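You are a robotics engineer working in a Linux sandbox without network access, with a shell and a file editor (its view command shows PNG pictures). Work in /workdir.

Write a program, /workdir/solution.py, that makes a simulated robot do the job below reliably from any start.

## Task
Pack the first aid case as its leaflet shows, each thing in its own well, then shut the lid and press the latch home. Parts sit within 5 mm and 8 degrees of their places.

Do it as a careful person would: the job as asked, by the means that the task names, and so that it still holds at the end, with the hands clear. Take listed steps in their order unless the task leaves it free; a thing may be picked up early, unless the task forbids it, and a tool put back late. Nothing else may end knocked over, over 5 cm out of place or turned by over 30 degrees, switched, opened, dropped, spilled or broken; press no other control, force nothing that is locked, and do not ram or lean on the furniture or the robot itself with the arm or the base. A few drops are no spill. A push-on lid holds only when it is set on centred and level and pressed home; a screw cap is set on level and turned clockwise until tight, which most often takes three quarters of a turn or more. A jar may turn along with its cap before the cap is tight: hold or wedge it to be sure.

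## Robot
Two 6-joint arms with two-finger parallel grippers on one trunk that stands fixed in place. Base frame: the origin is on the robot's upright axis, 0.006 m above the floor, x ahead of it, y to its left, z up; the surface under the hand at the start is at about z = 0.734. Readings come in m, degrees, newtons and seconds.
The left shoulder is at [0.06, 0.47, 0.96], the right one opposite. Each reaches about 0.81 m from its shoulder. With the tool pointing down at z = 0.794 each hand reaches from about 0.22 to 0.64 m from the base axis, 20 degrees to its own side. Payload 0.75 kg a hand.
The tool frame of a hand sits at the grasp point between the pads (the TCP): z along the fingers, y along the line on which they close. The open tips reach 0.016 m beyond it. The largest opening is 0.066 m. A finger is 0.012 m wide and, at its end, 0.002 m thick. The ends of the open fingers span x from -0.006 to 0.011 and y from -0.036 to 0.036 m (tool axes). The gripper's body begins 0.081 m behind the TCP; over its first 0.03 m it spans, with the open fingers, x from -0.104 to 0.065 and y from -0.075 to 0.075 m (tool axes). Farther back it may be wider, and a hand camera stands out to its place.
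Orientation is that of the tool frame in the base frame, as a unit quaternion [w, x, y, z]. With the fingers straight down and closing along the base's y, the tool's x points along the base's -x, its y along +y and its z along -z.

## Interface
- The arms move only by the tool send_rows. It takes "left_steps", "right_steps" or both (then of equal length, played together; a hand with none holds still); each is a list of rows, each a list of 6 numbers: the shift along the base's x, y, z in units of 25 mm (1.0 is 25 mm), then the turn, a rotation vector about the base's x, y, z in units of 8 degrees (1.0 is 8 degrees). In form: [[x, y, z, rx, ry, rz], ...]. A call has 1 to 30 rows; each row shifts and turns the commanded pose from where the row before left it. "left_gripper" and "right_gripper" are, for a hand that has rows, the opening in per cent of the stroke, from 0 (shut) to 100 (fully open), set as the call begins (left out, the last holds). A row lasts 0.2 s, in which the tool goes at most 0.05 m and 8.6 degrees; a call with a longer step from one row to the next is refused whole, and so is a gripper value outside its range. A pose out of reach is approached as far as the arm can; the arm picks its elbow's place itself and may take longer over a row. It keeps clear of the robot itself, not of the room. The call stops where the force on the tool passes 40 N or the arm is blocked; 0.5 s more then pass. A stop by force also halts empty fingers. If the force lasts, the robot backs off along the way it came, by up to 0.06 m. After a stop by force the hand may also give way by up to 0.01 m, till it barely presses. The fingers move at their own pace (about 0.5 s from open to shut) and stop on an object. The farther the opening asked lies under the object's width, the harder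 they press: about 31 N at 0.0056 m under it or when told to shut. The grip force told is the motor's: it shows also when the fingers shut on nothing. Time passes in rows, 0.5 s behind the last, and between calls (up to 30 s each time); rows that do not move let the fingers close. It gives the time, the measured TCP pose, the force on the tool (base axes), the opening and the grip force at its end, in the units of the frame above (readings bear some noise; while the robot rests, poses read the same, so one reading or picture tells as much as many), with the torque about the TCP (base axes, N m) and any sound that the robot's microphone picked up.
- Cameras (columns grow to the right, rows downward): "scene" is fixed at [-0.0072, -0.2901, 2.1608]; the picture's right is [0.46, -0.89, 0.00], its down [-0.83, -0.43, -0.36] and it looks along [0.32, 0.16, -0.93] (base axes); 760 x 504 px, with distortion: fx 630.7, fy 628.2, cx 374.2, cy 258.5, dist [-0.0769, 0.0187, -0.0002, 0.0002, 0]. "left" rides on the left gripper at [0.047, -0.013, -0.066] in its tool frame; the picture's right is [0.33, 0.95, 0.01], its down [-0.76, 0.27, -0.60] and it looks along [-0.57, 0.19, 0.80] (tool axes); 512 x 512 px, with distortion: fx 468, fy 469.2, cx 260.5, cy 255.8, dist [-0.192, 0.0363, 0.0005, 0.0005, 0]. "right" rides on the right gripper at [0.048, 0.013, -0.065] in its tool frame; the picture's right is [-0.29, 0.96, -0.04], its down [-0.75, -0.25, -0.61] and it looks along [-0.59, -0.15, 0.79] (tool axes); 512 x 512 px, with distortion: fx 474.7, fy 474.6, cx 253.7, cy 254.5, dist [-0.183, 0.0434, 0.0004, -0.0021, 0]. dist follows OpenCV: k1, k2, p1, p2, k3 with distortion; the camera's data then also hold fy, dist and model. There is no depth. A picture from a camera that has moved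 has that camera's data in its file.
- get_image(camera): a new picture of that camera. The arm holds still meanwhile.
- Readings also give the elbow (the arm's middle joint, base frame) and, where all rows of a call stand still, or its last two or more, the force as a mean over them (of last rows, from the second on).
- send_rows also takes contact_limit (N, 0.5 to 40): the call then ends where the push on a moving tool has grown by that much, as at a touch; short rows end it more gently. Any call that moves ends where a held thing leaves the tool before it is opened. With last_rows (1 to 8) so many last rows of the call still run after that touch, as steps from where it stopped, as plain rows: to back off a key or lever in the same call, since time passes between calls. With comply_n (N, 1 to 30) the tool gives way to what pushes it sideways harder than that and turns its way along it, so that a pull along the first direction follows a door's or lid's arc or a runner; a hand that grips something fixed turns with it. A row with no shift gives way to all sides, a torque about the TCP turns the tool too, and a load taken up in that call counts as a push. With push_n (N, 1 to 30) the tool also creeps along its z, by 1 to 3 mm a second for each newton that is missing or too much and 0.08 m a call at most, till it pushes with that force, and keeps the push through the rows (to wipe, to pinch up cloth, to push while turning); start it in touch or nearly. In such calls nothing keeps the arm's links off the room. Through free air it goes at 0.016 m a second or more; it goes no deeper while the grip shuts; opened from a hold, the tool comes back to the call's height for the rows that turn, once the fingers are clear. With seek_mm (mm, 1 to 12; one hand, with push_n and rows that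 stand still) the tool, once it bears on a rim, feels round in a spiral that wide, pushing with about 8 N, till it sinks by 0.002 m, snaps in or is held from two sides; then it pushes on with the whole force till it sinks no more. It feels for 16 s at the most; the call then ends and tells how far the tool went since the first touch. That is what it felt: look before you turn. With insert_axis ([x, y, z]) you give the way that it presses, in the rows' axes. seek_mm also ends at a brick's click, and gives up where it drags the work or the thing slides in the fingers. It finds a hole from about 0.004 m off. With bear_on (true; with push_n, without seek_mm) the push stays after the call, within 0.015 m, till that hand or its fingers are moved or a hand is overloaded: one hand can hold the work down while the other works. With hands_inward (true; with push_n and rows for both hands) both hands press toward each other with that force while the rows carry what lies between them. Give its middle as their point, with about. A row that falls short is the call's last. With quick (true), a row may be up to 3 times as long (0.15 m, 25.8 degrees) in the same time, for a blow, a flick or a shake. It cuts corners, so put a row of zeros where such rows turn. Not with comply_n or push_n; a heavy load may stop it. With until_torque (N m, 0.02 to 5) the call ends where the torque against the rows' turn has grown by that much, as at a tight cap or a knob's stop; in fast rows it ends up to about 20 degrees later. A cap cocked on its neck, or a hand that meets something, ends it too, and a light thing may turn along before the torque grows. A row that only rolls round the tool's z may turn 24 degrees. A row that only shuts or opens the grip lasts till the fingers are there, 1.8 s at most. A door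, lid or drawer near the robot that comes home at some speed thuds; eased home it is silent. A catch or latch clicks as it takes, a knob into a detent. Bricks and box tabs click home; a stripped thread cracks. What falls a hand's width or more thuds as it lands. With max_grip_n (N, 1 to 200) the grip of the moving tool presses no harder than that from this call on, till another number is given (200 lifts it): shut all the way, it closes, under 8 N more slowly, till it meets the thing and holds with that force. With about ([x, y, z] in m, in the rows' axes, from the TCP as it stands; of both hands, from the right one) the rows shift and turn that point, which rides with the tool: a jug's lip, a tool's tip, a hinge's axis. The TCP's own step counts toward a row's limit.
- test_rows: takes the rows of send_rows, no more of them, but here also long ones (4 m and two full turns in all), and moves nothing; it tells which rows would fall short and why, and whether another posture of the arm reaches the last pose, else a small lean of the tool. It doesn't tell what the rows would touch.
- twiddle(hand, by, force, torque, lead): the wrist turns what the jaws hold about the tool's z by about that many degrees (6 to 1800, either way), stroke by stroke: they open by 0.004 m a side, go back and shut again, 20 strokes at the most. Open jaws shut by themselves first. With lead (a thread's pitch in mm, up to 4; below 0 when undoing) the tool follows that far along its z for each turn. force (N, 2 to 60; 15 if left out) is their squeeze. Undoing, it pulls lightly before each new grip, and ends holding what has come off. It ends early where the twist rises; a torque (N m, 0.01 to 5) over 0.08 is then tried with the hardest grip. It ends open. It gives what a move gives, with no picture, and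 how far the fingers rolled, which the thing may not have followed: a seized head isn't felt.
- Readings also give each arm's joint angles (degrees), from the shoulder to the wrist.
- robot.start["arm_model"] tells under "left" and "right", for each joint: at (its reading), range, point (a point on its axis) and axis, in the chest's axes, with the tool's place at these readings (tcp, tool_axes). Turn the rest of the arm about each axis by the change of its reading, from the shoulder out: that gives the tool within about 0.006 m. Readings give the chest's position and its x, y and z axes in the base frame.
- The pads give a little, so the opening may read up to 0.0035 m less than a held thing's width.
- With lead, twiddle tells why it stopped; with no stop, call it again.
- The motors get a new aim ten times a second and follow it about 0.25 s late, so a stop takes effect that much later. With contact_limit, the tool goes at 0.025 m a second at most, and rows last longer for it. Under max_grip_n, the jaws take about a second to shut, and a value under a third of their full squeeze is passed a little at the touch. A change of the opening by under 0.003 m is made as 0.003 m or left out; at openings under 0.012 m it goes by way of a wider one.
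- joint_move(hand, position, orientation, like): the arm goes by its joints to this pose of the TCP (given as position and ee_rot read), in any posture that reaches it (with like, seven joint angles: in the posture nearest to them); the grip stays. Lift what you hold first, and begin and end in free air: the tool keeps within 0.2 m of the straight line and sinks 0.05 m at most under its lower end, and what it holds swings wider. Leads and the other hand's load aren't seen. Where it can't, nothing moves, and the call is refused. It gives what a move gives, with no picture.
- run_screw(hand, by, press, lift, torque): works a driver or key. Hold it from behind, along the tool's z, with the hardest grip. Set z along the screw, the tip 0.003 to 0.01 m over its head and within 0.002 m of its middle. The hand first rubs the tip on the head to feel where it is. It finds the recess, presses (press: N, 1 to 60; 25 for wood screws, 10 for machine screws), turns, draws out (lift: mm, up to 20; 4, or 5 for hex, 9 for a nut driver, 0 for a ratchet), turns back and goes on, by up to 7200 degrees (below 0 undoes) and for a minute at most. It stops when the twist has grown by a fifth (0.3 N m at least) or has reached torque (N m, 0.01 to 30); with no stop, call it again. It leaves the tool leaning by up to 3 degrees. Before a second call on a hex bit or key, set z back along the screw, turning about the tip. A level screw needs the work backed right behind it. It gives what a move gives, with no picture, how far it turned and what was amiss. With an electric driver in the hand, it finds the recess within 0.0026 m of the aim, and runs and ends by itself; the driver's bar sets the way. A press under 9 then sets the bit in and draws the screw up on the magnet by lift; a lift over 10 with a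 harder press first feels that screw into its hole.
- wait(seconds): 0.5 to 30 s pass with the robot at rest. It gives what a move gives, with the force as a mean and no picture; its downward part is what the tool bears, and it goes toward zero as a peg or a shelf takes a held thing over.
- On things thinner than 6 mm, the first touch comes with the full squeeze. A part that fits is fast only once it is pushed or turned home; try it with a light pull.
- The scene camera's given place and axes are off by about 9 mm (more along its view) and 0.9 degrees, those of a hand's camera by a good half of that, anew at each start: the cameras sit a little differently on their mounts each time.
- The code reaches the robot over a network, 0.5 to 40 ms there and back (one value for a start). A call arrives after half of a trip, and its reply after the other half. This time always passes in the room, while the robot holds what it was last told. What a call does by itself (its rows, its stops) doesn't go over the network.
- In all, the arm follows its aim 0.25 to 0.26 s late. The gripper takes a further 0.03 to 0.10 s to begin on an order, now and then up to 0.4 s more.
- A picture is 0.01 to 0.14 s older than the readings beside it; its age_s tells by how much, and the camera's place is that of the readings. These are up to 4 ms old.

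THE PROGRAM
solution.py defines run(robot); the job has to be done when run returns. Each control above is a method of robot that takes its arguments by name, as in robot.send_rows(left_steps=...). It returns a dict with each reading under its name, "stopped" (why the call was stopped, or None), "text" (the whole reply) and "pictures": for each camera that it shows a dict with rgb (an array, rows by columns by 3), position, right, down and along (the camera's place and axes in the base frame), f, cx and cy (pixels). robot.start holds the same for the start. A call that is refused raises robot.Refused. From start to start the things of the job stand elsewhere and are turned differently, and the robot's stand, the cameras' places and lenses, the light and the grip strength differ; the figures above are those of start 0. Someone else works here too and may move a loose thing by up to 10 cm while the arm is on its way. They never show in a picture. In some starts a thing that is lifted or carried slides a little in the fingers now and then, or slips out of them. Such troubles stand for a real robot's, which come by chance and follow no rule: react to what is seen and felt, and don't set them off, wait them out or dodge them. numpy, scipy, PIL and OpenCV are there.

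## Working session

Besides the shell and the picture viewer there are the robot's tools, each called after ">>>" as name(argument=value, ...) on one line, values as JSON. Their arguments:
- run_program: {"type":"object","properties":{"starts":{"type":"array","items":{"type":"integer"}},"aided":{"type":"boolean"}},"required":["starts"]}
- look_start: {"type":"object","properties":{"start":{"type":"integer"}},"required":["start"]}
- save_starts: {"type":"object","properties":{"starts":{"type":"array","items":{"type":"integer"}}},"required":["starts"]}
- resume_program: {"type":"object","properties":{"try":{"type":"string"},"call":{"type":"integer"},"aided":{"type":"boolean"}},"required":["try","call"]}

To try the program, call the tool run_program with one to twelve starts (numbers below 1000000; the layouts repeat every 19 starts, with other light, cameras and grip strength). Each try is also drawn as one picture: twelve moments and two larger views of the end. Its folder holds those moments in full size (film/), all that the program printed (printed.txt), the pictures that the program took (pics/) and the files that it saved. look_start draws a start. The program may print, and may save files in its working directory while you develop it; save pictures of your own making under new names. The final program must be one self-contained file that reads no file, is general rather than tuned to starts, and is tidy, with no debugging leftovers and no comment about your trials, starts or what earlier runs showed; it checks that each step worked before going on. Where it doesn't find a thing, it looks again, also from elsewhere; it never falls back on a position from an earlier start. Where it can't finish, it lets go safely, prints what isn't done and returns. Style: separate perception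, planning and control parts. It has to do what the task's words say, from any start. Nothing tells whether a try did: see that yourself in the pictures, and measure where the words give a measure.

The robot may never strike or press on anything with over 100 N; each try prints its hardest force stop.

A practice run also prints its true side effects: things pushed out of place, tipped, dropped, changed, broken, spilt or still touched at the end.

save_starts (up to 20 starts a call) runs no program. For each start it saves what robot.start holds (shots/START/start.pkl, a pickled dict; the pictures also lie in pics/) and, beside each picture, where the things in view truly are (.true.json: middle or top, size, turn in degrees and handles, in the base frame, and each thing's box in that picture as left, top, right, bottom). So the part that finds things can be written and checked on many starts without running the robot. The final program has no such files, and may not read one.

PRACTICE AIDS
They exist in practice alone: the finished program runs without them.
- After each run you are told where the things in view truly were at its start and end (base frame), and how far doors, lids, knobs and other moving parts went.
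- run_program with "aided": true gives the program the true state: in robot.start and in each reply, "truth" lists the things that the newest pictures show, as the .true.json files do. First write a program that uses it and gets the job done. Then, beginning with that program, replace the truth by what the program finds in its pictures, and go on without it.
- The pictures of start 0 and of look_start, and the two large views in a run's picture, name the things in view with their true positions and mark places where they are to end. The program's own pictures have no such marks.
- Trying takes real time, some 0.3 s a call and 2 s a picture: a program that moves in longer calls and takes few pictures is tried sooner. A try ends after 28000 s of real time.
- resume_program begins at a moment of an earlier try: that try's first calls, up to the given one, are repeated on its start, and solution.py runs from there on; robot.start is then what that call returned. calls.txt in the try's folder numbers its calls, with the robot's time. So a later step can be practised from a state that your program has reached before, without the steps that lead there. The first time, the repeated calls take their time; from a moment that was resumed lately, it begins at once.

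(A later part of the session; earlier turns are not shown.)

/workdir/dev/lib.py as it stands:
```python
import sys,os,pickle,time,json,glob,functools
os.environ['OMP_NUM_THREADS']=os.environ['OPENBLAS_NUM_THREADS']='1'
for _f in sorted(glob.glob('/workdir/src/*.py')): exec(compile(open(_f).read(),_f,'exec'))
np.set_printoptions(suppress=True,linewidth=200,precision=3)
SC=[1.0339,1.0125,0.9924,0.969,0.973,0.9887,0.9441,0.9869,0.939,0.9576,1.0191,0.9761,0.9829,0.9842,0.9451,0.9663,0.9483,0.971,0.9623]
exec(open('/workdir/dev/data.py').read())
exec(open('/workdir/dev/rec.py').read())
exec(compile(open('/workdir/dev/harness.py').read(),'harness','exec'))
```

```bash
cd /workdir; cat dev/show.py; python3 dev/show.py 014_start1 237:yello 241:yello
```

```text
# show.py dir n[:thing] ... -> tmp/show.png  (believed model in blue, fitted in green/red)
exec(open('/workdir/dev/lib.py').read())
def overlay(w,v,names=None,z=2,crop=True):
    im=cv2.resize(np.clip(v.picture.raw*v.picture.gain,0,255).astype(np.uint8)[...,::-1],None,fx=z,fy=z,interpolation=cv2.INTER_CUBIC); P=[]
    E=Eyes(None,w)
    for t in w.things:
        if names and short(t.kind) not in names: continue
        m=E.examine(v,t)
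        if not m: continue
        P.append(m.pixels)
        for p,k in zip(m.pixels,m.weight): cv2.circle(im,tuple(int(x) for x in ((p+.5)*z-.5)*16),12,(0,int(255*min(1,k*2)),int(255*(1-min(1,k*2)))),-1,cv2.LINE_AA,4)
        cv2.putText(im,f'{m.score:.2f}/{m.colour:.2f}',tuple((m.pixels.min(0)*z).astype(int)),0,.45,(255,0,0))
    if names and P and crop:
        P=np.vstack(P)*z; c=(P.max(0)+P.min(0))/2; r=np.ptp(P,axis=0).max()/2+25*z
        im=cv2.getRectSubPix(im,(int(2*r),int(2*r)),tuple(c))
    return im
def sheet(ims,size=560,cols=3,name='show'):
    ims=[cv2.resize(i,(size,size),interpolation=cv2.INTER_AREA) for i in ims]; cols=min(cols,len(ims)); ims+=[0*ims[0]]*(-len(ims)%cols)
    cv2.imwrite(f'/workdir/tmp/{name}.png',np.vstack([np.hstack(ims[i:i+cols]) for i in range(0,len(ims),cols)]))
if __name__=='__main__':
    ims=[]; size=480
    for a in sys.argv[1:]:
        if 'start' in a: d=a; continue
        if a.startswith('-s'): size=int(a[2:]); continue
        n,*names=a.split(':')
        for n,w,v,o in views_of(d,[int(n)]): im=cv2.resize(overlay(w,v,names,3),(size,size),interpolation=cv2.INTER_AREA); cv2.putText(im,f'{n} {v.hand}',(5,15),0,.5,(0,0,255)); ims.append(im)
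    sheet(ims,size)
```

View /workdir/tmp/show.png

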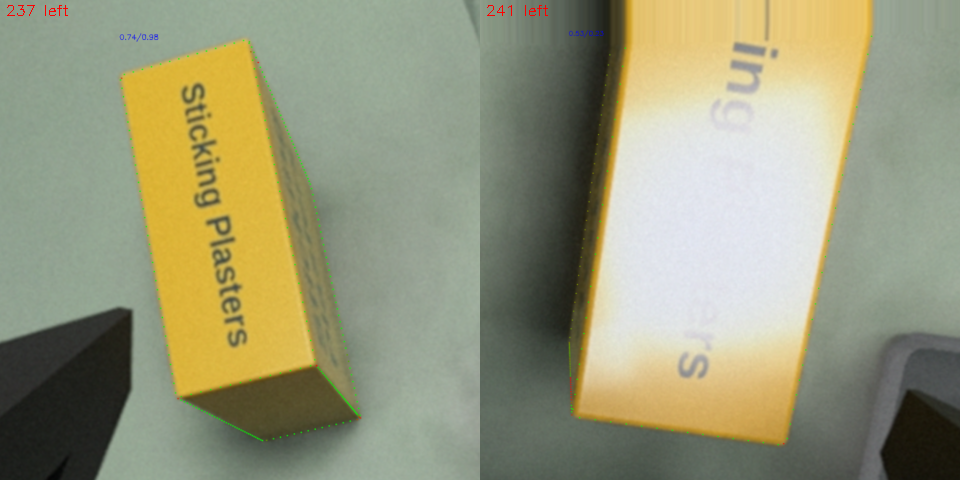

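```bash
cd /workdir; cat src/20_things.py src/35_world.py
```

```text
@dataclass
class Grasps:
    """Tool poses in a thing's frame, with the width gripped and how poor a hold each gives."""
    poses: np.ndarray
    widths: np.ndarray
    costs: np.ndarray

    @classmethod
    def around(cls, shape, contacts, tilts, backs=(0,)):
        """From contacts (frame with y across the jaws, width, cost), tilted about that y.

        With `backs` the contact comes that much nearer to the fingertips than the pads' middle.
        """
        rows = [(frame @ turn(1, tilt * DEG) @ DOWN @ shift(*-PAD - back * MM * Z), width * MM, cost + 0.08 * back)
                for frame, width, cost in contacts for tilt in tilts for back in backs]
        poses, widths, costs = (np.array(column) for column in zip(*rows))
        points = carry(inverse(poses), shape.edges[::3, :3])
        behind = points[..., 2] < np.where(points[..., 0] > 0.03, -0.05, -0.064)
        clear = ~np.any(behind & (points[..., 0] < 0.07) & (points[..., 0] > -0.03), 1)
        for number in np.flatnonzero(clear):
            tips = [finger_points(side, widths[number] + 8 * MM, np.arange(-24, 17, 4)) for side in (-1, 1)]
            tips = carry(poses[number], np.reshape(tips, (-1, 3)))
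            clear[number] = block_distance(tips[:, None] - shape.blocks[:, :3], shape.blocks[:, 3:]).min() > 3 * MM
        return cls(poses[clear], widths[clear], costs[clear])


@dataclass(eq=False)
class Kind:
    name: str
    shape: Shape
    rests: list = field(default_factory=lambda: [np.eye(4)])  # on a level top, the usual one first
    symmetry: np.ndarray = field(default_factory=lambda: np.eye(4)[None])
    grasps: Grasps = None
    squeeze: float = 20.0
    round: bool = False

    @property
    def proof(self):
        """The share of its edges that must show to tell it for sure; white things have nothing else."""
        return {TRAY: 0.55, WHITE_CARTON: 0.45, CASE: 0.5}.get(self, 0.28)


def carton(name, size, colour):
    x, y, z = np.array(size) / 2
    shape = Shape(2.0).box((-x, x), (-y, y), (-z, z), colour).finish()
    contacts = []
    for facing, width, length in ((turn(2, np.pi / 2), 2 * x, y), (np.eye(4), 2 * y, x)):
        for along in np.linspace(10 - length, length - 10, 1 + 2 * int(length / 18)) if width < 55 else ():
            for depth, cost in ((2, 1.0), (7, 0.3), (14, 0.0)):
                contacts.append((facing @ shift(along * MM, 0, (z - depth) * MM), width,
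                                 cost + (along / 40) ** 2 + (width > 48)))
    rests = [shift(z=z * MM), shift(z=x * MM) @ turn(1, np.pi / 2), shift(z=y * MM) @ turn(0, np.pi / 2)]
    return Kind(name, shape, rests, turn(2, np.array([0, np.pi])),
                Grasps.around(shape, contacts, np.arange(-70, 71, 5)), squeeze=8.0)


def cylinder(name, profile, posts, holds, backs=(0,), lies=False, either_end=False):
    """A round thing; `posts` enclose it, `holds` are heights to grip at, with width and cost."""
    shape = Shape(2.0).lathe(profile)
    for radius, heights in posts:
        shape.post(0, 0, radius, heights)
    shape.finish()
    rests = [shift(z=shape.half[2]), shift(z=(posts[0][0] - 1.2 * lies) * MM) @ turn(1, np.pi / 2)]
    symmetry = turn(2, np.arange(0, 360, 10) * DEG)
    if either_end:
        symmetry = np.concatenate([symmetry, DOWN @ symmetry])
    contacts = [(shift(z=height * MM), width, cost) for height, width, cost in holds]
    return Kind(name, shape, rests[::-1] if lies else rests, symmetry,
                Grasps.around(shape, contacts, np.arange(-112.5, 113, 7.5), backs), round=True)


def bottle(name, colour):
    profile = [(0, -58.6, colour, 0), (21.9, -58.6, colour, 1), (22, -29.9, colour, 0), (22.5, -29.9, GREY, 1),
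               (22.5, 16, GREY, 1), (22, 16, colour, 0), (22, 20, colour, 0), (18.9, 33, colour, 0),
               (12.2, 40.5, colour, 0), (12, 42, colour, 0), (14.2, 42, WHITE, 1), (14.2, 57, WHITE, 0),
               (13.1, 58.8, WHITE, 1), (0, 58.8, WHITE, 0)]
    return cylinder(name, profile, [(22.2, (-58.6, 30)), (14.2, (30, 58.6))], [(50, 28.4, 0.0), (5, 44.4, 1.0)])


def bandage(name, radius, half, holds):
    upper = [(radius + 0.8, 13.8, WHITE, 1), (radius, 13.8, BEIGE, 0), (radius, half - 2.1, BEIGE, 0),
             (radius - 2.1, half, BEIGE, 1), (0, half, BEIGE, 0)]
    profile = [(r, -z, BEIGE, sharp) for r, z, _, sharp in upper[::-1]] + upper
    return cylinder(name, profile, [(radius, (-half, half))],
                    [(height, 2 * radius, cost) for height, cost in holds], (0, 4), True, True)


def pot():
    profile = [(0, -22.2, RED, 0), (20.5, -22.2, RED, 1), (20.5, -11.1, RED, 0), (21, -11.1, GREY, 1),
               (21, 8, GREY, 1), (21.1, 20.6, RED, 0), (19.9, 22.1, RED, 1), (0, 22.1, RED, 0)]
    return cylinder("red balm pot", profile, [(20.7, (-22.2, 22.2))], [(20, 41.4, 0.8), (15, 41.4, 0.0), (5, 41.4, 0.2)])


def reel():
    profile = [(9.3, -12.3, RED, 0), (10.0, -13.3, RED, 1), (19.2, -13.3, RED, 1), (19.2, -11.7, RED, 0), (19.2, 11.7, GREY, 0),
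               (19.2, 13.3, RED, 1), (10.0, 13.3, RED, 1), (9.3, 12.3, RED, 0), (9.3, -12.3, GREY, 0)]
    return cylinder("plaster tape reel", profile, [(19.2, (-13.3, 13.3))], [(9, 38.4, 0.3), (4, 38.4, 0.0)], (0, 5), either_end=True)


def tray():
    shape = Shape().tub(59.6, 76.9, 27.6, 3, LILAC).box((19.1, 21.5), (-74.4, 74.4), (3, 27.6), LILAC)
    shape.box((-57.1, 19.1), (-1.2, 1.2), (3, 25.6), LILAC)
    peg = [(7.9, 3, LILAC, 1), (7.9, 17.2, LILAC, 1), (4.9, 21.1, LILAC, 1), (0, 21.1, LILAC, 0)]
    for side in (-1, 1):
        shape.box((21.5, 57.1), (35.1 * side - 1.2, 35.1 * side + 1.2), (3, 23.6), LILAC)
        shape.lathe(peg, -19.7, 37.6 * side).post(-19.7, 37.6 * side, 7.9, (3, 21.1))
    contacts = [(shift(x * MM, 0, 19 * MM), WALL, abs(x) / 15) for x in (0, -12, -24)]
    contacts += [(shift(20.3 * MM, y * MM, 19 * MM) @ turn(2, np.pi / 2), WALL, 1.5) for y in (-18, 18)]
    contacts += [(frame @ turn(2, np.pi), width, cost) for frame, width, cost in contacts]
    return Kind("lift out tray", shape.finish(), squeeze=200.0,
                grasps=Grasps.around(shape, contacts, np.arange(-55, 56, 5)))


def case():
    shape = Shape().tub(133, 81.1, RIM, FLOOR, WHITE).box((-7.75, -5.1), (-78.7, 78.7), (FLOOR, 76.1), WHITE)
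    for ys in ((-78.7, -73.9), (73.9, 78.7)):
        shape.faces((-130, -7.8), ys, (58.7, LEDGE), WHITE)
        shape.block((-130, -7.8), ys, (58.7, LEDGE)).outline((-130, -7.8), ys, LEDGE)
    wells = [(16.75, y, 20, 20, 47.7, BEIGE) for y in (-51.35, 0, 51.35)]
    wells += [(57.3, 0, 19.5, 41.7, 37.6, YELLOW), (-36.6, 32.6, 19.45, 30.3, 18.7, PURPLE),
              (-91.8, 0, 27.35, 58.9, 18.7, GREY)]
    for x, y, a, b, top, colour in wells:
        shape.walls((x - a, x + a), (y - b, y + b), (FLOOR, top), 3.2, colour)
        shape.frame((x - a, x + a), (y - b, y + b), (FLOOR, top))
        for z in (FLOOR, top - 1.6):
            shape.outline((x - a + 3.2, x + a - 3.2), (y - b + 3.2, y + b - 3.2), z)
    rings = [(103.75, 39.5, 26.3, 42.7, BLUE), (103.75, -39.5, 26.3, 42.7, BROWN), (-36.6, -34.6, 25, 18.7, RED)]
    for x, y, r, top, colour in rings:
        profile = [(r, FLOOR, colour, 1), (r, top, colour, 1), (r - 1.5, top, colour, 0),
                   (r - 2.9, top - 2, colour, 1), (r - 2.9, FLOOR, colour, 1)]
        shape.lathe(profile, x, y).post(x, y, r, (FLOOR, top), 2.9)
    contacts = [(shift(-6.4 * MM, y * MM, 66 * MM) @ turn(2, np.pi / 2), abs(y) / 50) for y in (-40, 0, 40)]
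    contacts += [(shift(x * MM, -79.9 * MM, 85 * MM), 1 + abs(x) / 80) for x in (-80, -40, 20, 60)]
    contacts += [(shift(x * MM, y * MM, 82 * MM) @ turn(2, np.pi / 2), 2.0) for x in (-131.8, 131.8) for y in (-40, 0)]
    contacts = [(frame @ turn(2, flip), WALL, cost) for frame, cost in contacts for flip in (0, np.pi)]
    return Kind("first aid case", shape.finish(), [shift(z=2.5 * MM)], squeeze=200.0,
                grasps=Grasps.around(shape, contacts, np.arange(-60, 61, 10)))


FLOOR, LEDGE, RIM = 4.0, 61.6, 93.05
HINGE, LATCH_PIVOT = shift(0, 83.6 * MM, 95.5 * MM), shift(0, -169.3 * MM, 10.8 * MM)
LID = Shape().box((-133, 133), (-165, -2.5), (-2.5, 41), WHITE).block((-56, 56), (-92, -35), (41, 56)).finish()
LATCH = Shape().box((-36, 36), (-5.8, -2.5), (-38, 3), GREEN).finish()
CASE_BULK = Shape().box((-133, 133), (-88, 88), (-2, RIM), WHITE).finish()
CASE, TRAY, POT, REEL = case(), tray(), pot(), reel()
WHITE_CARTON = carton("white dressing carton", (45.4, 108.5, 35.5), WHITE)
PURPLE_CARTON = carton("purple lozenge carton", (29.6, 51.3, 49.3), PURPLE)
YELLOW_CARTON = carton("yellow plaster carton", (29.6, 73.9, 76.9), YELLOW)
SALINE, ANTISEPTIC = bottle("small saline bottle", (150, 190, 225)), bottle("small antiseptic bottle", BROWN)
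LONG_BANDAGE = bandage("long crepe bandage", 14.9, 49.3, [(39, 0.4), (32, 0.1), (22, 0.0)])
SHORT_BANDAGE = bandage("short crepe bandage", 13.9, 29.6, [(0, 0.0), (12, 0.2), (20, 0.6)])


@dataclass(eq=False)
class Seat:
    """Where a thing belongs in its holder, and the ways in which it may be let go there."""
    kind: Kind
    holder: Kind
    foot: tuple  # the middle of its underside
    depth: float  # how far its well or peg guides it
    leans: tuple = ()  # degrees that it may still lean when let go
    gaps: tuple = (0,)  # how far above the bottom it may be let go
    rest: int = 0
    facing: float = 0.0
    play: tuple = (1.0, 1.0)

    @property
    def pose(self):
        return shift(*np.array(self.foot) * MM) @ turn(2, self.facing) @ self.kind.rests[self.rest]

    def releases(self):
        """Poses in the holder and their costs."""
        tips = [(0, 0)] + list(itertools.product(self.leans, np.arange(0, 360, 45 if self.kind.round else 90)))
        foot, rows = shift(*np.array(self.foot) * MM), []
        for (lean, towards), gap in itertools.product(tips, self.gaps):
            tip = turn(2, towards * DEG) @ turn(1, lean * DEG) @ turn(2, -towards * DEG)
            pose = foot @ tip @ inverse(foot) @ self.pose
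            sunk = [carry(p, self.kind.shape.edges[:, :3])[:, 2].min() for p in (self.pose, pose)]
            rows.append((shift(z=gap * MM + sunk[0] - sunk[1]) @ pose, 0.2 * lean + 0.1 * gap))
        return (np.array(column) for column in zip(*rows))


# The leaflet's steps in their order; within a step the order is free.
STEPS = (
    [Seat(WHITE_CARTON, CASE, (-91.8, 0, FLOOR), 14.7, (4, 8, 12), (0, 8, 17, 26, 35)),
     Seat(PURPLE_CARTON, CASE, (-36.6, 32.6, FLOOR), 14.7, (4, 8), (0, 8, 17, 26)),
     Seat(POT, CASE, (-36.6, -34.6, FLOOR), 14.7, (4, 8), (0, 8, 17, 26))],
    [Seat(YELLOW_CARTON, CASE, (57.3, 0, FLOOR), 33.6, (3,), (2, 10, 18))],
    [Seat(LONG_BANDAGE, CASE, (16.75, y, FLOOR), 43.7, (), (2, 12, 24), rest=1) for y in (51.35, 0, -51.35)],
    [Seat(SALINE, CASE, (103.75, 39.5, FLOOR), 38.7, (), (1, 10)),
     Seat(ANTISEPTIC, CASE, (103.75, -39.5, FLOOR), 38.7, (), (1, 10))],
    [Seat(TRAY, CASE, (-69.2, 0, LEDGE), RIM - LEDGE)],
    [Seat(SHORT_BANDAGE, TRAY, (39.3, 0, 3), 24.6, (), (0, 5, 10, 15, 20), facing=np.pi / 2, play=(3, 3)),
     *(Seat(REEL, TRAY, (-19.7, y, 3), 18.1, (), (1, 6, 12)) for y in (37.6, -37.6))],
)
TRAY_SEAT = STEPS[4][0]
SEATS = [seat for step in STEPS for seat in step]
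DESK = np.array([0.35, 0.6])  # half the table's top


def lid_pose(angle):
    return HINGE @ turn(0, -np.asarray(angle))


def latch_pose(lid, latch):
    return lid_pose(lid) @ LATCH_PIVOT @ turn(0, -np.asarray(latch))


def leaflet_shape(width):
    """The leaflet's board; it leans back from its lower edge, which lies along y."""
    return Shape(8.0).box((0, 0.75 * width / MM), (-width / 2 / MM, width / 2 / MM), (-4, 0), PAPER).finish()


LEAFLET_LEAN = turn(1, -62 * DEG)


@dataclass(eq=False)
class Thing:
    kind: Kind
    slot: slice  # its six numbers in the world's state
    holder: object = None  # None on the table, else a hand or another thing
    anchor: np.ndarray = None  # pose in the holder, before the state's correction
    seat: Seat = None  # set once it is packed
    astray: bool = False  # it has to be looked for


@dataclass
class Stance:
    """What an arm reads: joint angles, the way each joint last moved, the gripper's opening."""
    q: np.ndarray
    sense: np.ndarray
    opening: float


@dataclass
class View:
    hand: str
    picture: Picture
    stances: dict
    classes: np.ndarray = None

    def cells(self, points):
        """Column and row in `classes` of points in the camera's frame."""
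        cells = np.clip(self.picture.project(points) / 2 + 0.5, 0, self.picture.size // 2 - 1).astype(int)
        return cells[..., 0], cells[..., 1]


ARM_DOUBT = np.r_[np.array([1.5, 0.8, 0.8, 3.2, 1.5, 3.2]) * DEG,  # zero error of each joint
                  np.array([0.05, 0.05, 0.07, 0.15, 0.08, 0.15]) * DEG,  # its play
                  np.array([0.05, 0.05, 0.07, 0.12, 0.12, 0.15]) * DEG,  # its error of the moment
                  [4 * MM] * 3, [0.4 * DEG] * 3]  # the camera on its mount
ZERO, PLAY, DRIFT, MOUNT = ({hand: slice(24 * h + 6 * k, 24 * h + 6 * k + 6) for h, hand in enumerate(HANDS)}
                            for k in range(4))
HEIGHT, SCALE = 48, 49


def doubt(x, y, z, about_x, about_y, about_z):
    return np.array([x * MM, y * MM, z * MM, about_x * DEG, about_y * DEG, about_z * DEG])


def read_tool(reply, hand):
    pose = shift(*reply[f"{hand}_position"])
    pose[:3, :3] = Rotation.from_quat(np.roll(reply[f"{hand}_ee_rot"], -1)).as_matrix()
    return pose


def read_camera(picture):
    pose = shift(*picture["position"])
    pose[:3, :3] = Rotation.from_matrix(np.array([picture[k] for k in ("right", "down", "along")]).T).as_matrix()
    return pose


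def read_joints(reply, hand):
    """From the tool's pose, which is read more finely than the angles are."""
    return solve_joints(hand, read_tool(reply, hand))


class World:
    """A Kalman filter over the errors of arms and cameras, the table and the poses of all things."""

    def __init__(self, start):
        self.mounts = {hand: inverse(read_tool(start, hand)) @ read_camera(start["pictures"][hand]) for hand in HANDS}
        self.stances = {hand: Stance(read_joints(start, hand), np.zeros(6), start[f"{hand}_width"]) for hand in HANDS}
        self.lenses = {hand: Picture(start["pictures"][hand]) for hand in HANDS}
        for hand, lens in self.lenses.items():
            border = cv2.erode(lens.valid.astype(np.uint8), np.ones((41, 41)), borderValue=0)
            lens.valid = (border > 0) & ~lens.fingers(self.mounts[hand], STROKE, 20)
        self.state = np.r_[np.zeros(48), 0.738, 0.98]
        self.covariance = np.diag(np.r_[ARM_DOUBT, ARM_DOUBT, 0.012, 0.04] ** 2)
        self.things = []
        self.lid, self.latch = 110 * DEG, 70 * DEG
        self.desk = shift(0.57, 0.02) @ turn(2, 4 * DEG)  # the middle of the table, at first with its walls as near as may be
        self.leaflet = None  # shape and pose
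        self.unknown = 0.3  # how tall the things on the table may be that are not found yet

    @property
    def table(self):
        return self.state[HEIGHT]

    @property
    def scale(self):
        return self.state[SCALE]

    def all(self, kind):
        return [thing for thing in self.things if thing.kind is kind]

    def first(self, kind):
        return next(iter(self.all(kind)), None)

    def zero(self, hand):
        return self.state[ZERO[hand]]

    def joints(self, hand, state=None, stances=None):
        state, stance = self.state if state is None else state, (stances or self.stances)[hand]
        return stance.q + state[..., ZERO[hand]] - stance.sense * state[..., PLAY[hand]] + state[..., DRIFT[hand]]

    def tool(self, hand, state=None, stances=None):
        return tool_pose(hand, self.joints(hand, state, stances))

    def mount(self, hand, state=None):
        return self.mounts[hand] @ to_pose((self.state if state is None else state)[..., MOUNT[hand]])

    def camera(self, view, state=None):
        return self.tool(view.hand, state, view.stances) @ self.mount(view.hand, state)

    def pose(self, thing, state=None, stances=None):
        state = self.state if state is None else state
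        frame, stretch = self._holder_frame(thing.holder, state, stances)
        place = shift(*np.moveaxis(thing.anchor[:3, 3] * stretch, -1, 0))
        return frame @ place @ to_pose(state[..., thing.slot]) @ scaled(thing.anchor, 0)

    def _holder_frame(self, holder, state, stances):
        """The holder's pose, and how an offset from it grows with the size of the things."""
        growth = state[..., SCALE, None] - 1
        if holder is None:
            return shift(z=state[..., HEIGHT]), 1 + growth * Z
        if holder in HANDS:
            return self.tool(holder, state, stances), 1 + 0 * growth
        return self.pose(holder, state, stances), 1 + growth

    def within(self, kind, pose):
        """A pose in the model of the case or the tray, taken to the base frame."""
        return self.pose(self.first(kind)) @ scaled(pose, self.scale)

    def holder_pose(self, seat):
        """The pose of the seat's holder, once that is packed itself."""
        if seat.holder is TRAY and not self.filled(TRAY_SEAT):
            return self.within(CASE, TRAY_SEAT.pose)
        return self.pose(self.first(seat.holder))

    def seat_pose(self, seat):
        return self.holder_pose(seat) @ scaled(seat.pose, self.scale)

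    def filled(self, seat):
        return any(thing.seat is seat for thing in self.things)

    def contents(self, holder):
        direct = [thing for thing in self.things if thing.holder is holder]
        return direct + [inner for thing in direct for inner in self.contents(thing)]

    def load(self, hand):
        return next((thing for thing in self.things if thing.holder == hand), None)

    def in_hand(self, thing):
        return inverse(self.tool(thing.holder)) @ self.pose(thing)

    def points(self, thing, pose=None, most=150):
        return carry(self.pose(thing) if pose is None else pose, thin_out(thing.kind.shape.skin, most) * self.scale)

    def covers(self):
        """Shape and pose of the lid and of the latch."""
        if not self.first(CASE):
            return []
        return [(LID, self.within(CASE, lid_pose(self.lid))), (LATCH, self.within(CASE, latch_pose(self.lid, self.latch)))]

    def solids(self, camera, without=(), stances=None):
        """All that can hide a thing from a camera, as shapes with poses in it, in model units."""
        stances = stances or self.stances
        placed = [(thing.kind.shape, self.pose(thing, None, stances)) for thing in self.things if thing not in without]
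        placed += [(hand_shape(stances[hand].opening, self.scale), self.tool(hand, None, stances)) for hand in HANDS]
        return [(shape, scaled(inverse(camera) @ pose, 1 / self.scale)) for shape, pose in placed + self.covers()[1:]]

    def add(self, kind, pose, spread, holder=None):
        count = len(self.state)
        thing = Thing(kind, slice(count, count + 6))
        self.state, self.covariance = np.pad(self.state, (0, 6)), np.pad(self.covariance, (0, 6))
        self.things.append(thing)
        self.put(thing, pose, spread, holder)
        return thing

    @contextmanager
    def supposing(self):
        """Whatever is added, moved or learnt inside this block is forgotten after it."""
        before = self.state.copy(), self.covariance.copy(), list(self.things)
        fields = [dict(vars(thing)) for thing in self.things]
        yield
        self.state, self.covariance, self.things = before
        for thing, values in zip(self.things, fields):
            vars(thing).update(values)

    def uncertainty(self, quantity):
        """The covariance of something that depends on the state."""
        values = quantity(self.state + 1e-5 * np.eye(len(self.state) + 1)[:, 1:])
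        slope = (values[1:] - values[0]) / 1e-5
        return slope.T @ self.covariance @ slope

    def missing(self):
        kinds = [CASE] + [seat.kind for seat in SEATS]
        for thing in self.things:
            kinds.remove(thing.kind)
        return kinds

    def put(self, thing, pose, spread, holder=None):
        """Believe afresh that the thing is at this pose; `spread` is along the holder's axes."""
        frame, stretch = self._holder_frame(holder, self.state, None)
        thing.holder, thing.anchor = holder, inverse(frame) @ pose
        thing.anchor[:3, 3] /= stretch
        self._fade(thing.slot, 0.0, np.zeros(6))
        self.loosen(thing, spread)

    def loosen(self, thing, spread):
        """Allow that the thing has moved; one that is held turns about the pads."""
        root = np.diag(spread)
        if thing.holder in HANDS:
            root[:3, 3:] = np.cross(root[3:, 3:], thing.anchor[:3, 3] - PAD).T
        self.covariance[thing.slot, thing.slot] += root @ root.T

    def _fade(self, slot, kept, spread):
        self.state[slot] *= kept
        self.covariance[slot] *= kept
        self.covariance[:, slot] *= kept
        self.covariance[slot, slot] += np.diag((1 - kept ** 2) * spread ** 2)

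    def move(self, hand, q, opening):
        """Take in new readings of an arm."""
        before = self.stances[hand]
        change = q - before.q
        self.stances = {**self.stances, hand: Stance(q, np.clip(before.sense + change / (0.2 * DEG), -1, 1), opening)}
        self.forget_drift(hand, np.exp(-np.linalg.norm(change) / (25 * DEG)))

    def forget_drift(self, hand, kept=0.0):
        self._fade(DRIFT[hand], kept, ARM_DOUBT[12:18])

    def seen_from(self, view, thing, state=None):
        """The thing's pose in the camera, in the units of its model."""
        state = self.state if state is None else state
        return scaled(inverse(self.camera(view, state)) @ self.pose(thing, state, view.stances), 1 / state[..., SCALE])

    def _linearise(self, view, thing, about, state):
        nudged = state + 1e-5 * np.eye(len(state) + 1)[:, 1:]
        steps = to_step(inverse(about) @ self.seen_from(view, thing, nudged))
        return steps[0], (steps[1:] - steps[0]).T / 1e-5

    def match(self, view, thing):
        """Fit the thing's model to the picture, within what is believed of its pose."""
        believed = self.seen_from(view, thing)
        slope = self._linearise(view, thing, believed, self.state)[1]
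        spread = np.linalg.cholesky(slope @ self.covariance @ slope.T + np.diag(MODEL_DOUBT ** 2))
        camera = self.camera(view)
        return fit_pose(view.picture, thing.kind.shape, believed, spread, self.solids(camera, [thing], view.stances), camera[2, :3])

    def absorb(self, view, thing, match):
        """Correct the state by a match."""
        damping = np.linalg.inv(np.eye(6) + match.normal * MODEL_DOUBT ** 2)
        normal, pull, state = damping @ match.normal, damping @ match.pull, self.state
        for _ in range(3):
            step, slope = self._linearise(view, thing, match.about, state)
            lever = self.covariance @ slope.T
            gain = lever @ np.linalg.inv(np.eye(6) + normal @ slope @ lever)
            state = self.state + gain @ (pull - normal @ (step + slope @ (self.state - state)))
        shrink = gain @ normal @ lever.T
        self.state, self.covariance = state, self.covariance - (shrink + shrink.T) / 2


MODEL_DOUBT = doubt(0.25, 0.25, 0.25, 0.08, 0.08, 0.08)
```

```bash
cd /workdir; cat src/50_plan.py; sed -n 1,89p src/15_robot.py
```

```text
# ==================================================================================================
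# Planning
# ==================================================================================================

FAR = 0.022  # clearances beyond this count as all the same
BIG = 3000
ROOM = (Shape().block((-BIG, BIG), (-BIG, BIG), (-BIG, 0)).block((345, BIG), (-BIG, BIG), (-BIG, BIG))
        .block((-BIG, BIG), (-BIG, -595), (-BIG, BIG)).block((-120, 350), (610, BIG), (0, 25))
        .block((130, 350), (610, BIG), (0, 220)))  # the table, its two walls, the next bench with its gear
STAND = Shape().block((-400, 185), (-600, 600), (0, 835)).block((-60, 60), (-60, 60), (0, 2200))
HAND = Shape().block((-106, 75), (-76, 76), (-215, -60)).block((-30, 33), (-62, 62), (-60, 16))
PALM_SPHERES = spheres_in(PALM, 11 * MM) + [0, 0, 0, 2 * MM]
LIMB_SPHERES = {link: spheres_in(shape, 40 * MM) for link, shape in LIMBS.items()}


def other_hand(hand):
    return HANDS[hand == "left"]


def travel(a, b):
    """Roughly how far the farthest-moving part of an arm goes between two postures."""
    return np.linalg.norm((a - b) * [0.6, 0.6, 0.42, 0.2, 0.22, 0.11], axis=-1)


def tightness(gap):
    return np.where(gap > 0, 8 * np.exp(-np.abs(gap) / 0.003), np.inf)


class Body:
    """An arm, with what it holds, as small clusters of spheres on its links."""

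    SIZE = 24

    def __init__(self, world, hand, opening, load=None, limbs=True):
        fingers = [finger_points(side, opening, np.arange(16, -73, -4.4)) for side in (-1, 1)]
        lens = np.r_[world.mount(hand)[:3, 3] + [3 * MM, 0, -13 * MM], 21 * MM]
        groups = [(5, np.pad(np.reshape(fingers, (-1, 3)), ((0, 0), (0, 1)))), (5, np.vstack([PALM_SPHERES, lens]))]
        if limbs:
            groups += LIMB_SPHERES.items()
        if load is not None:
            groups.append((5, np.pad(load, ((0, 0), (0, 1)))))
        clusters = [(link, cluster) for link, spheres in groups for cluster in self._split(spheres)]
        self.hand, self.links = hand, np.array([link for link, _ in clusters])
        self.spheres = np.array([cluster for _, cluster in clusters], np.float32)
        centres = self.spheres[..., :3]
        self.middles = (centres.max(1) + centres.min(1)) / 2
        self.reaches = (np.linalg.norm(centres - self.middles[:, None], axis=-1) + self.spheres[..., 3]).max(1)

    @classmethod
    def now(cls, world, hand):
        thing = world.load(hand)
        return cls(world, hand, world.stances[hand].opening, thing and world.points(thing, world.in_hand(thing)))

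    def _split(self, spheres):
        if len(spheres) <= self.SIZE:
            return [np.resize(spheres, (self.SIZE, 4))]
        order = np.argsort(spheres[:, np.ptp(spheres[:, :3], axis=0).argmax()])
        return [cluster for half in np.array_split(spheres[order], 2) for cluster in self._split(half)]


class Obstacles:
    """The blocks of shapes, each given with its pose and scale; the table comes first."""

    def __init__(self, world, placed):
        placed = [(ROOM, shift(z=world.table) @ world.desk, 1)] + placed
        self.to_local = np.concatenate([inverse(pose @ shift(*shape.blocks[:, :3].T * scale))
                                        for shape, pose, scale in placed]).astype(np.float32)
        self.sizes = np.vstack([shape.blocks[:, 3:] * scale for shape, _, scale in placed]).astype(np.float32)

    @classmethod
    def around(cls, world, without=(), arm=None, rises=(0.0,), extra=()):
        """The room and the things in it; also an arm, as it stands and as it may rise or sink."""
        placed = [(thing.kind.shape, world.pose(thing)) for thing in world.things
                  if thing not in without and (thing.holder not in HANDS or thing.holder == arm)]
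        if world.first(CASE) not in without:
            placed += world.covers()
        placed = [(shape, pose, world.scale) for shape, pose in placed] + [(STAND, np.eye(4), 1), *extra]
        if world.leaflet:
            placed.append((*world.leaflet, 1))
        if world.unknown:
            placed.append((Shape().block((230, 950), (-900, 650), (0, world.unknown / MM)), shift(z=world.table), 1))
        if arm:
            frames = link_frames(arm, world.joints(arm))
            placed += [(shape, shift(z=rise) @ frames[link], 1) for link, shape in {**LIMBS, 5: HAND}.items() for rise in rises]
        return cls(world, placed)

    def distances(self, points):
        """From each point to each block."""
        local = points.astype(np.float32) @ self.to_local[:, :3, :3].reshape(-1, 3).T
        return block_distance(local.reshape(points.shape[:-1] + (-1, 3)) + self.to_local[:, :3, 3], self.sizes)

    def room(self, points):
        """From each point to the nearest obstacle other than the table."""
        return self.distances(points)[..., 1:].min(-1)

    def clearance(self, body, postures):
        """The body's least distance from the obstacles, for rows of joint angles or of link frames."""
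        result = np.full(len(postures), FAR)
        for first in range(0, len(postures), 100):
            part = postures[first:first + 100]
            frames = link_frames(body.hand, part) if part.ndim == 2 else np.broadcast_to(part, (len(part), 6, 4, 4))
            frames = frames.astype(np.float32)[:, body.links]
            rough = self.distances(carry(frames, body.middles[:, None])[:, :, 0]) - body.reaches[:, None]
            row, cluster, block = np.nonzero(rough < FAR)
            spheres = body.spheres[cluster]
            local = carry(self.to_local[block] @ frames[row, cluster], spheres[..., :3])
            gaps = block_distance(local, self.sizes[block, None]) - spheres[..., 3]
            np.minimum.at(result, first + row, gaps.min(1, initial=FAR))
        return result


class MotionPlanner:
    """Postures and ways for one arm at a time."""

    def __init__(self, world):
        self.world = world
        self.random = np.random.default_rng(0)

    def strain(self, hand, q):
        """How close joint angles come to the ends of their ranges; infinite beyond them."""
        read = q - self.world.zero(hand)
        slack = np.minimum(read - LOWEST, HIGHEST - read) / (np.array([3, 3, 9, 3, 6, 3]) * DEG)
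        return np.where(slack.min(-1) > 0, 2 * np.exp(-np.maximum(slack, 0)).sum(-1), np.inf)

    def line(self, hand, start, end):
        """Joint angles along a straight way of the tool."""
        step = to_step(inverse(start) @ end)
        count = 2 + int(max(np.linalg.norm(step[:3]) / 0.012, np.linalg.norm(step[3:]) / (5 * DEG)))
        return solve_joints(hand, start @ to_pose(np.linspace(0, 1, count)[1:, None] * step))

    def way_out(self, body, obstacles, tool, least=0.03):
        """A tool pose in open space with a clear straight way to this one, or None."""
        ways = [carry(turn(2, a * DEG) @ turn(1, b * DEG), Z[None])[0] for b in (12, 30, 55) for a in range(0, 360, 45)]
        ways = np.array([Z, -tool[:3, 2], unit(Z - tool[:3, 2]), unit(Z - tool[2, 1] * tool[:3, 1])] + ways)
        lengths = np.r_[0:20:4, 20:151:10] * MM
        poses = shift(*np.moveaxis(ways[:, None] * lengths[:, None], -1, 0)) @ tool
        q = solve_joints(body.hand, poses)
        gap = obstacles.clearance(body, q.reshape(-1, 6)).reshape(q.shape[:2])
        barred = (np.abs(q - q[0, 0]).max(-1) > 70 * DEG) | (gap < min(gap[0, 0], 0) - MM)
        risk = np.where(barred, np.inf, np.exp(-np.maximum(gap, -6 * MM) / 0.003))
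        strain = self.strain(body.hand, q)
        strain[:, :4] = np.minimum(strain[:, :4], 3)
        cost = (np.cumsum(risk, 1) + 0.1 * np.maximum.accumulate(strain, 1) + lengths
                + 0.3 * (1 - ways[:, 2:]) + 100 * np.maximum(0.019 - gap, 0))
        cost[(lengths < least) | (gap < 0.007)] = np.inf
        return poses[np.unravel_index(cost.argmin(), cost.shape)] if np.isfinite(cost.min()) else None

    def opening(self, hand, obstacles, tool, openings):
        """The first of the openings that leaves the fingers room, or else the last one."""
        q, openings = solve_joints(hand, tool)[None], np.minimum(openings, STROKE)
        gaps = [obstacles.clearance(Body(self.world, hand, opening), q)[0] for opening in openings]
        return next(opening for opening, gap in zip(openings, gaps) if gap >= min(gaps[-1], 1.5 * MM + (opening - openings[-1]) / 3))

    def route(self, hand, end):
        """Postures to go through to another one, straight in joint space; None if there is no way."""
        return next(filter(None, (self._route(hand, end, margin * MM) for margin in (21, 15, 10, 7))), None)

    def _route(self, hand, end, margin):
        body, start = Body.now(self.world, hand), self.world.joints(hand)
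        obstacles = Obstacles.around(self.world, arm=other_hand(hand))
        at_ends = obstacles.clearance(body, np.array([start, end]))

        def clear(a, b):
            way = np.linspace(a, b, 3 + int(travel(a, b) / 0.015))
            needed = [gap - 2 * MM + 0.1 * travel(way, q) for gap, q in zip(at_ends, (start, end))]
            return np.all(obstacles.clearance(body, way) >= np.minimum(np.minimum(*needed), margin))

        if clear(start, end):
            return [end]
        part = self.random.choice([0, 0, 0.25, 0.5, 0.75, 1, 1], (400, 1))
        lift, fold = self.random.uniform(0, 1, (2, 400, 1)) ** 1.5
        change = lift * [0, -55, 0, 0, 35, 0] + fold * [0, -35, 55, 0, -15, 0]
        vias = start + part * (end - start) + (change + (lift + fold) * self.random.normal(0, 10, (400, 6))) * DEG
        nearby = shift(*self.random.normal(0.05 * Z, 0.07, (100, 3)).T)[:, None] @ tool_pose(hand, np.array([start, end]))
        vias = self.random.permutation(np.vstack([vias, *solve_joints(hand, nearby)]))
        vias = vias[np.isfinite(self.strain(hand, vias))]
        nodes = np.vstack([start, end, vias[obstacles.clearance(body, vias) > margin][:180]])
        lengths, passed = travel(nodes[:, None], nodes) + 0.12, set()
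        for _ in range(500):
            after = dijkstra(lengths, indices=1, return_predecessors=True)[1]
            if after[0] < 0:
                break
            path = [0]
            while path[-1] != 1:
                path.append(after[path[-1]])
            for a, b in zip(path, path[1:]):
                if (a, b) not in passed and not clear(nodes[a], nodes[b]):
                    lengths[a, b] = lengths[b, a] = np.inf
                    lengths[[k for k in (a, b) if k > 1]] += 0.03
                    break
                passed.add((a, b))
            else:
                return list(nodes[path[1:]])
        return None

    def viewpoints(self, hand, points, distance, near=None, effort=0.25, slant=(0, 50), rises=(0.0,), unlike=()):
        """Postures from which the hand's camera sees much of the points, with that share, best first."""
        world, count = self.world, 4000
        lens, points = world.lenses[hand], thin_out(points, 80)
        aims = points[self.random.choice(len(points), (count, 3))].mean(1)
        angles = self.random.uniform([-180, slant[0], -180], [180, slant[1], 180], (count, 3)).T * DEG
        cameras = (shift(*aims.T) @ turn(2, angles[0]) @ turn(1, angles[1]) @ turn(2, angles[2])
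                   @ shift(z=distance * self.random.uniform(0.85, 1.6, count)) @ DOWN @ turn(0, -7 * DEG))
        q = solve_joints(hand, cameras @ inverse(world.mount(hand)))
        keep = self.strain(hand, q) < 1.5
        q, cameras = q[keep], cameras[keep]
        local = carry(inverse(cameras), points)
        sharpness = np.minimum(distance / np.linalg.norm(local, axis=-1), 1)
        seen = sharpness * lens.shows(lens.project(local)) * (local[..., 2] > 0.08) / len(points)
        loss = effort * travel(q, world.joints(hand) if near is None else near) + 0.3 * (1 + cameras[:, 2, 2])
        for place in unlike:
            parallax = np.linalg.norm(unit(cameras[:, :3, 3] - points.mean(0)) - unit(place - points.mean(0)), axis=1)
            loss += np.exp(-(parallax / 0.45) ** 2)
        order = np.argsort(loss - seen.sum(1))[:500]
        obstacles = Obstacles.around(world, arm=other_hand(hand), rises=rises)
        order = order[obstacles.clearance(Body.now(world, hand), q[order]) >= FAR][:60]
        solids = world.solids(np.eye(4))
        del solids[len(world.things) + HANDS.index(hand)]
        veils = [(shape, scaled(pose, 1 / world.scale)) for shape, pose in world.covers()]
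        for k in order:
            to_camera = scaled(inverse(cameras[k]), 1 / world.scale)
            for group, through in ((solids, 0.0), (veils, 0.4)):
                depth = trace([(shape, to_camera @ pose) for shape, pose in group], local[k] / local[k, :, 2:], Z)[0]
                seen[k] *= np.where(depth * world.scale > local[k, :, 2] - 3 * MM, 1, through)
        order = order[np.argsort(loss[order] - seen[order].sum(1) / seen[order].sum(1).max(initial=0.2))]
        return [(q[k], seen[k].sum()) for k in order]


HANDS = ("left", "right")
SHOULDER = {"left": np.array([0.06, 0.47, 0.96]), "right": np.array([0.06, -0.47, 0.96])}
MIRROR = {"left": np.array([-1, 1, 1, -1, 1, -1]), "right": np.ones(6)}
ELBOW, FOREARM, WRIST = (0.05955, 0.0, 0.3), 0.3, 0.1998
LOWEST = np.array([-100, -70, 27, -160, 11, -171]) * DEG
HIGHEST = np.array([100, 69.3, 165, 160, 122, 171]) * DEG
AXES = (2, 1, 1, 2, 1, 2)
MASSES = ((1, 0.80, (0.012, 0, 0.207)), (2, 0.79, (0, 0, 0.106)), (3, 0.32, (0, 0, -0.049)),
          (4, 0.41, (0.01, 0, 0.047)), (5, 0.72, (-0.01, 0, -0.1)))  # link, kg, centre
STROKE = 0.066
PAD = np.array([2.5, 0, 6]) * MM  # the middle of the pads in the tool frame
DOWN = np.diag([-1.0, 1, -1, 1])
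# Cross-sections of a finger: tool z, half its width, its inner and outer face from the pad.
FINGER = np.array([(-72, 20, 6, 28), (-52, 20, 6, 28), (-45, 29, 5, 28), (-35, 23, 4, 25),
                   (-20, 17, 3, 18), (0, 10, 1, 8), (16, 5, 0, 2)])
PALM = (Shape().block((-21, 21), (-75, 75), (-97, -72)).block((-31, 31), (-75, 75), (-104, -90))
        .block((-32, 32), (-36, 36), (-215, -97)).block((-106, -25), (-22, 22), (-135, -96))
        .block((25, 66), (-28, 28), (-115, -88)))
LIMBS = {1: Shape().block((-45, 100), (-60, 60), (0, 345)), 2: Shape().block((-42, 42), (-48, 48), (-40, 330))}


def link_frames(hand, q):
    """The frames of the six links at joint angles q; the last one is the tool's."""
    before = (SHOULDER[hand], (0, 0, 0), ELBOW, (0, 0, FOREARM), (0, 0, 0), (0, 0, WRIST))
    frames = [np.eye(4)]
    for joint, (offset, axis) in enumerate(zip(before, AXES)):
        frames.append(frames[-1] @ shift(*offset) @ turn(axis, q[..., joint]))
    return np.stack(frames[1:], -3)


def tool_pose(hand, q):
    return link_frames(hand, q)[..., 5, :, :]


def solve_joints(hand, pose):
    """Joint angles, elbow up, for tool poses; out of reach the elbow comes out straight."""
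    wrist = pose[..., :3, 3] - WRIST * pose[..., :3, 2] - SHOULDER[hand]
    upper, crank = np.linalg.norm(ELBOW), np.arctan2(ELBOW[0], ELBOW[2])
    span = np.linalg.norm(wrist, axis=-1)
    rise = np.arccos(np.clip((upper ** 2 + span ** 2 - FOREARM ** 2) / (2 * upper * span), -1, 1))
    bend = np.arccos(np.clip((span ** 2 - upper ** 2 - FOREARM ** 2) / (2 * upper * FOREARM), -1, 1))
    waist, lean = heading(wrist), np.arccos(wrist[..., 2] / span) - rise
    rest = turn(1, -lean - bend) @ turn(2, -waist) @ pose
    return np.stack([waist, lean - crank, bend + crank, heading(rest[..., :3, 2]),
                     np.arccos(np.clip(rest[..., 2, 2], -1, 1)),
                     np.arctan2(rest[..., 2, 1], -rest[..., 2, 0])], -1)


def weight_torques(hand, q):
    frames, torques = link_frames(hand, q), np.zeros(q.shape)
    for link, mass, centre in MASSES:
        place = carry(frames[..., link, :, :], np.array([centre]))[..., 0, :]
        for joint in range(link + 1):
            moment = np.cross(place - frames[..., joint, :3, 3], -9.81 * mass * Z)
            torques[..., joint] += (moment * frames[..., joint, :3, AXES[joint]]).sum(-1)
    return torques


def finger_points(side, opening, heights):
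    """Points (height, 5, 3) along the four long edges and the back of a finger."""
    half, inner, outer = (np.interp(heights, FINGER[:, 0], FINGER[:, k]) * MM for k in (1, 2, 3))
    rows = [np.c_[PAD[0] + k * half, side * (opening / 2 + face), np.asarray(heights) * MM]
            for k, face in ((-1, inner), (1, inner), (-1, outer), (0, outer), (1, outer))]
    return np.stack(rows, 1)


def hand_shape(opening, scale):
    """The gripper as the cameras see it, in the units of things of that scale."""
    shape, heights = Shape(), np.r_[-72, -52:17:4]
    for side in (-1, 1):
        for section, below in zip(finger_points(side, opening, heights[1:]) / MM, heights):
            low, high = np.r_[section.min(0)[:2], below], section.max(0)
            shape.faces(*np.c_[low, high] / scale, BLACK)
    for block in PALM.blocks / MM / scale:
        shape.faces(*np.c_[block[:3] - block[3:6], block[:3] + block[3:6]], BLACK)
    return shape.finish()


def spheres_in(shape, radius):
    """Rows of centre and radius that fill the blocks of a shape."""
    rows = []
    for block in shape.blocks:
        inner = np.maximum(block[3:6] - 0.75 * radius, 0)
        grid = [middle + np.linspace(-half, half, int(np.ceil(half / (0.75 * radius))) + 1)
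                for middle, half in zip(block[:3], inner)]
        rows += [(*centre, radius) for centre in itertools.product(*grid)]
    return np.array(rows)
```

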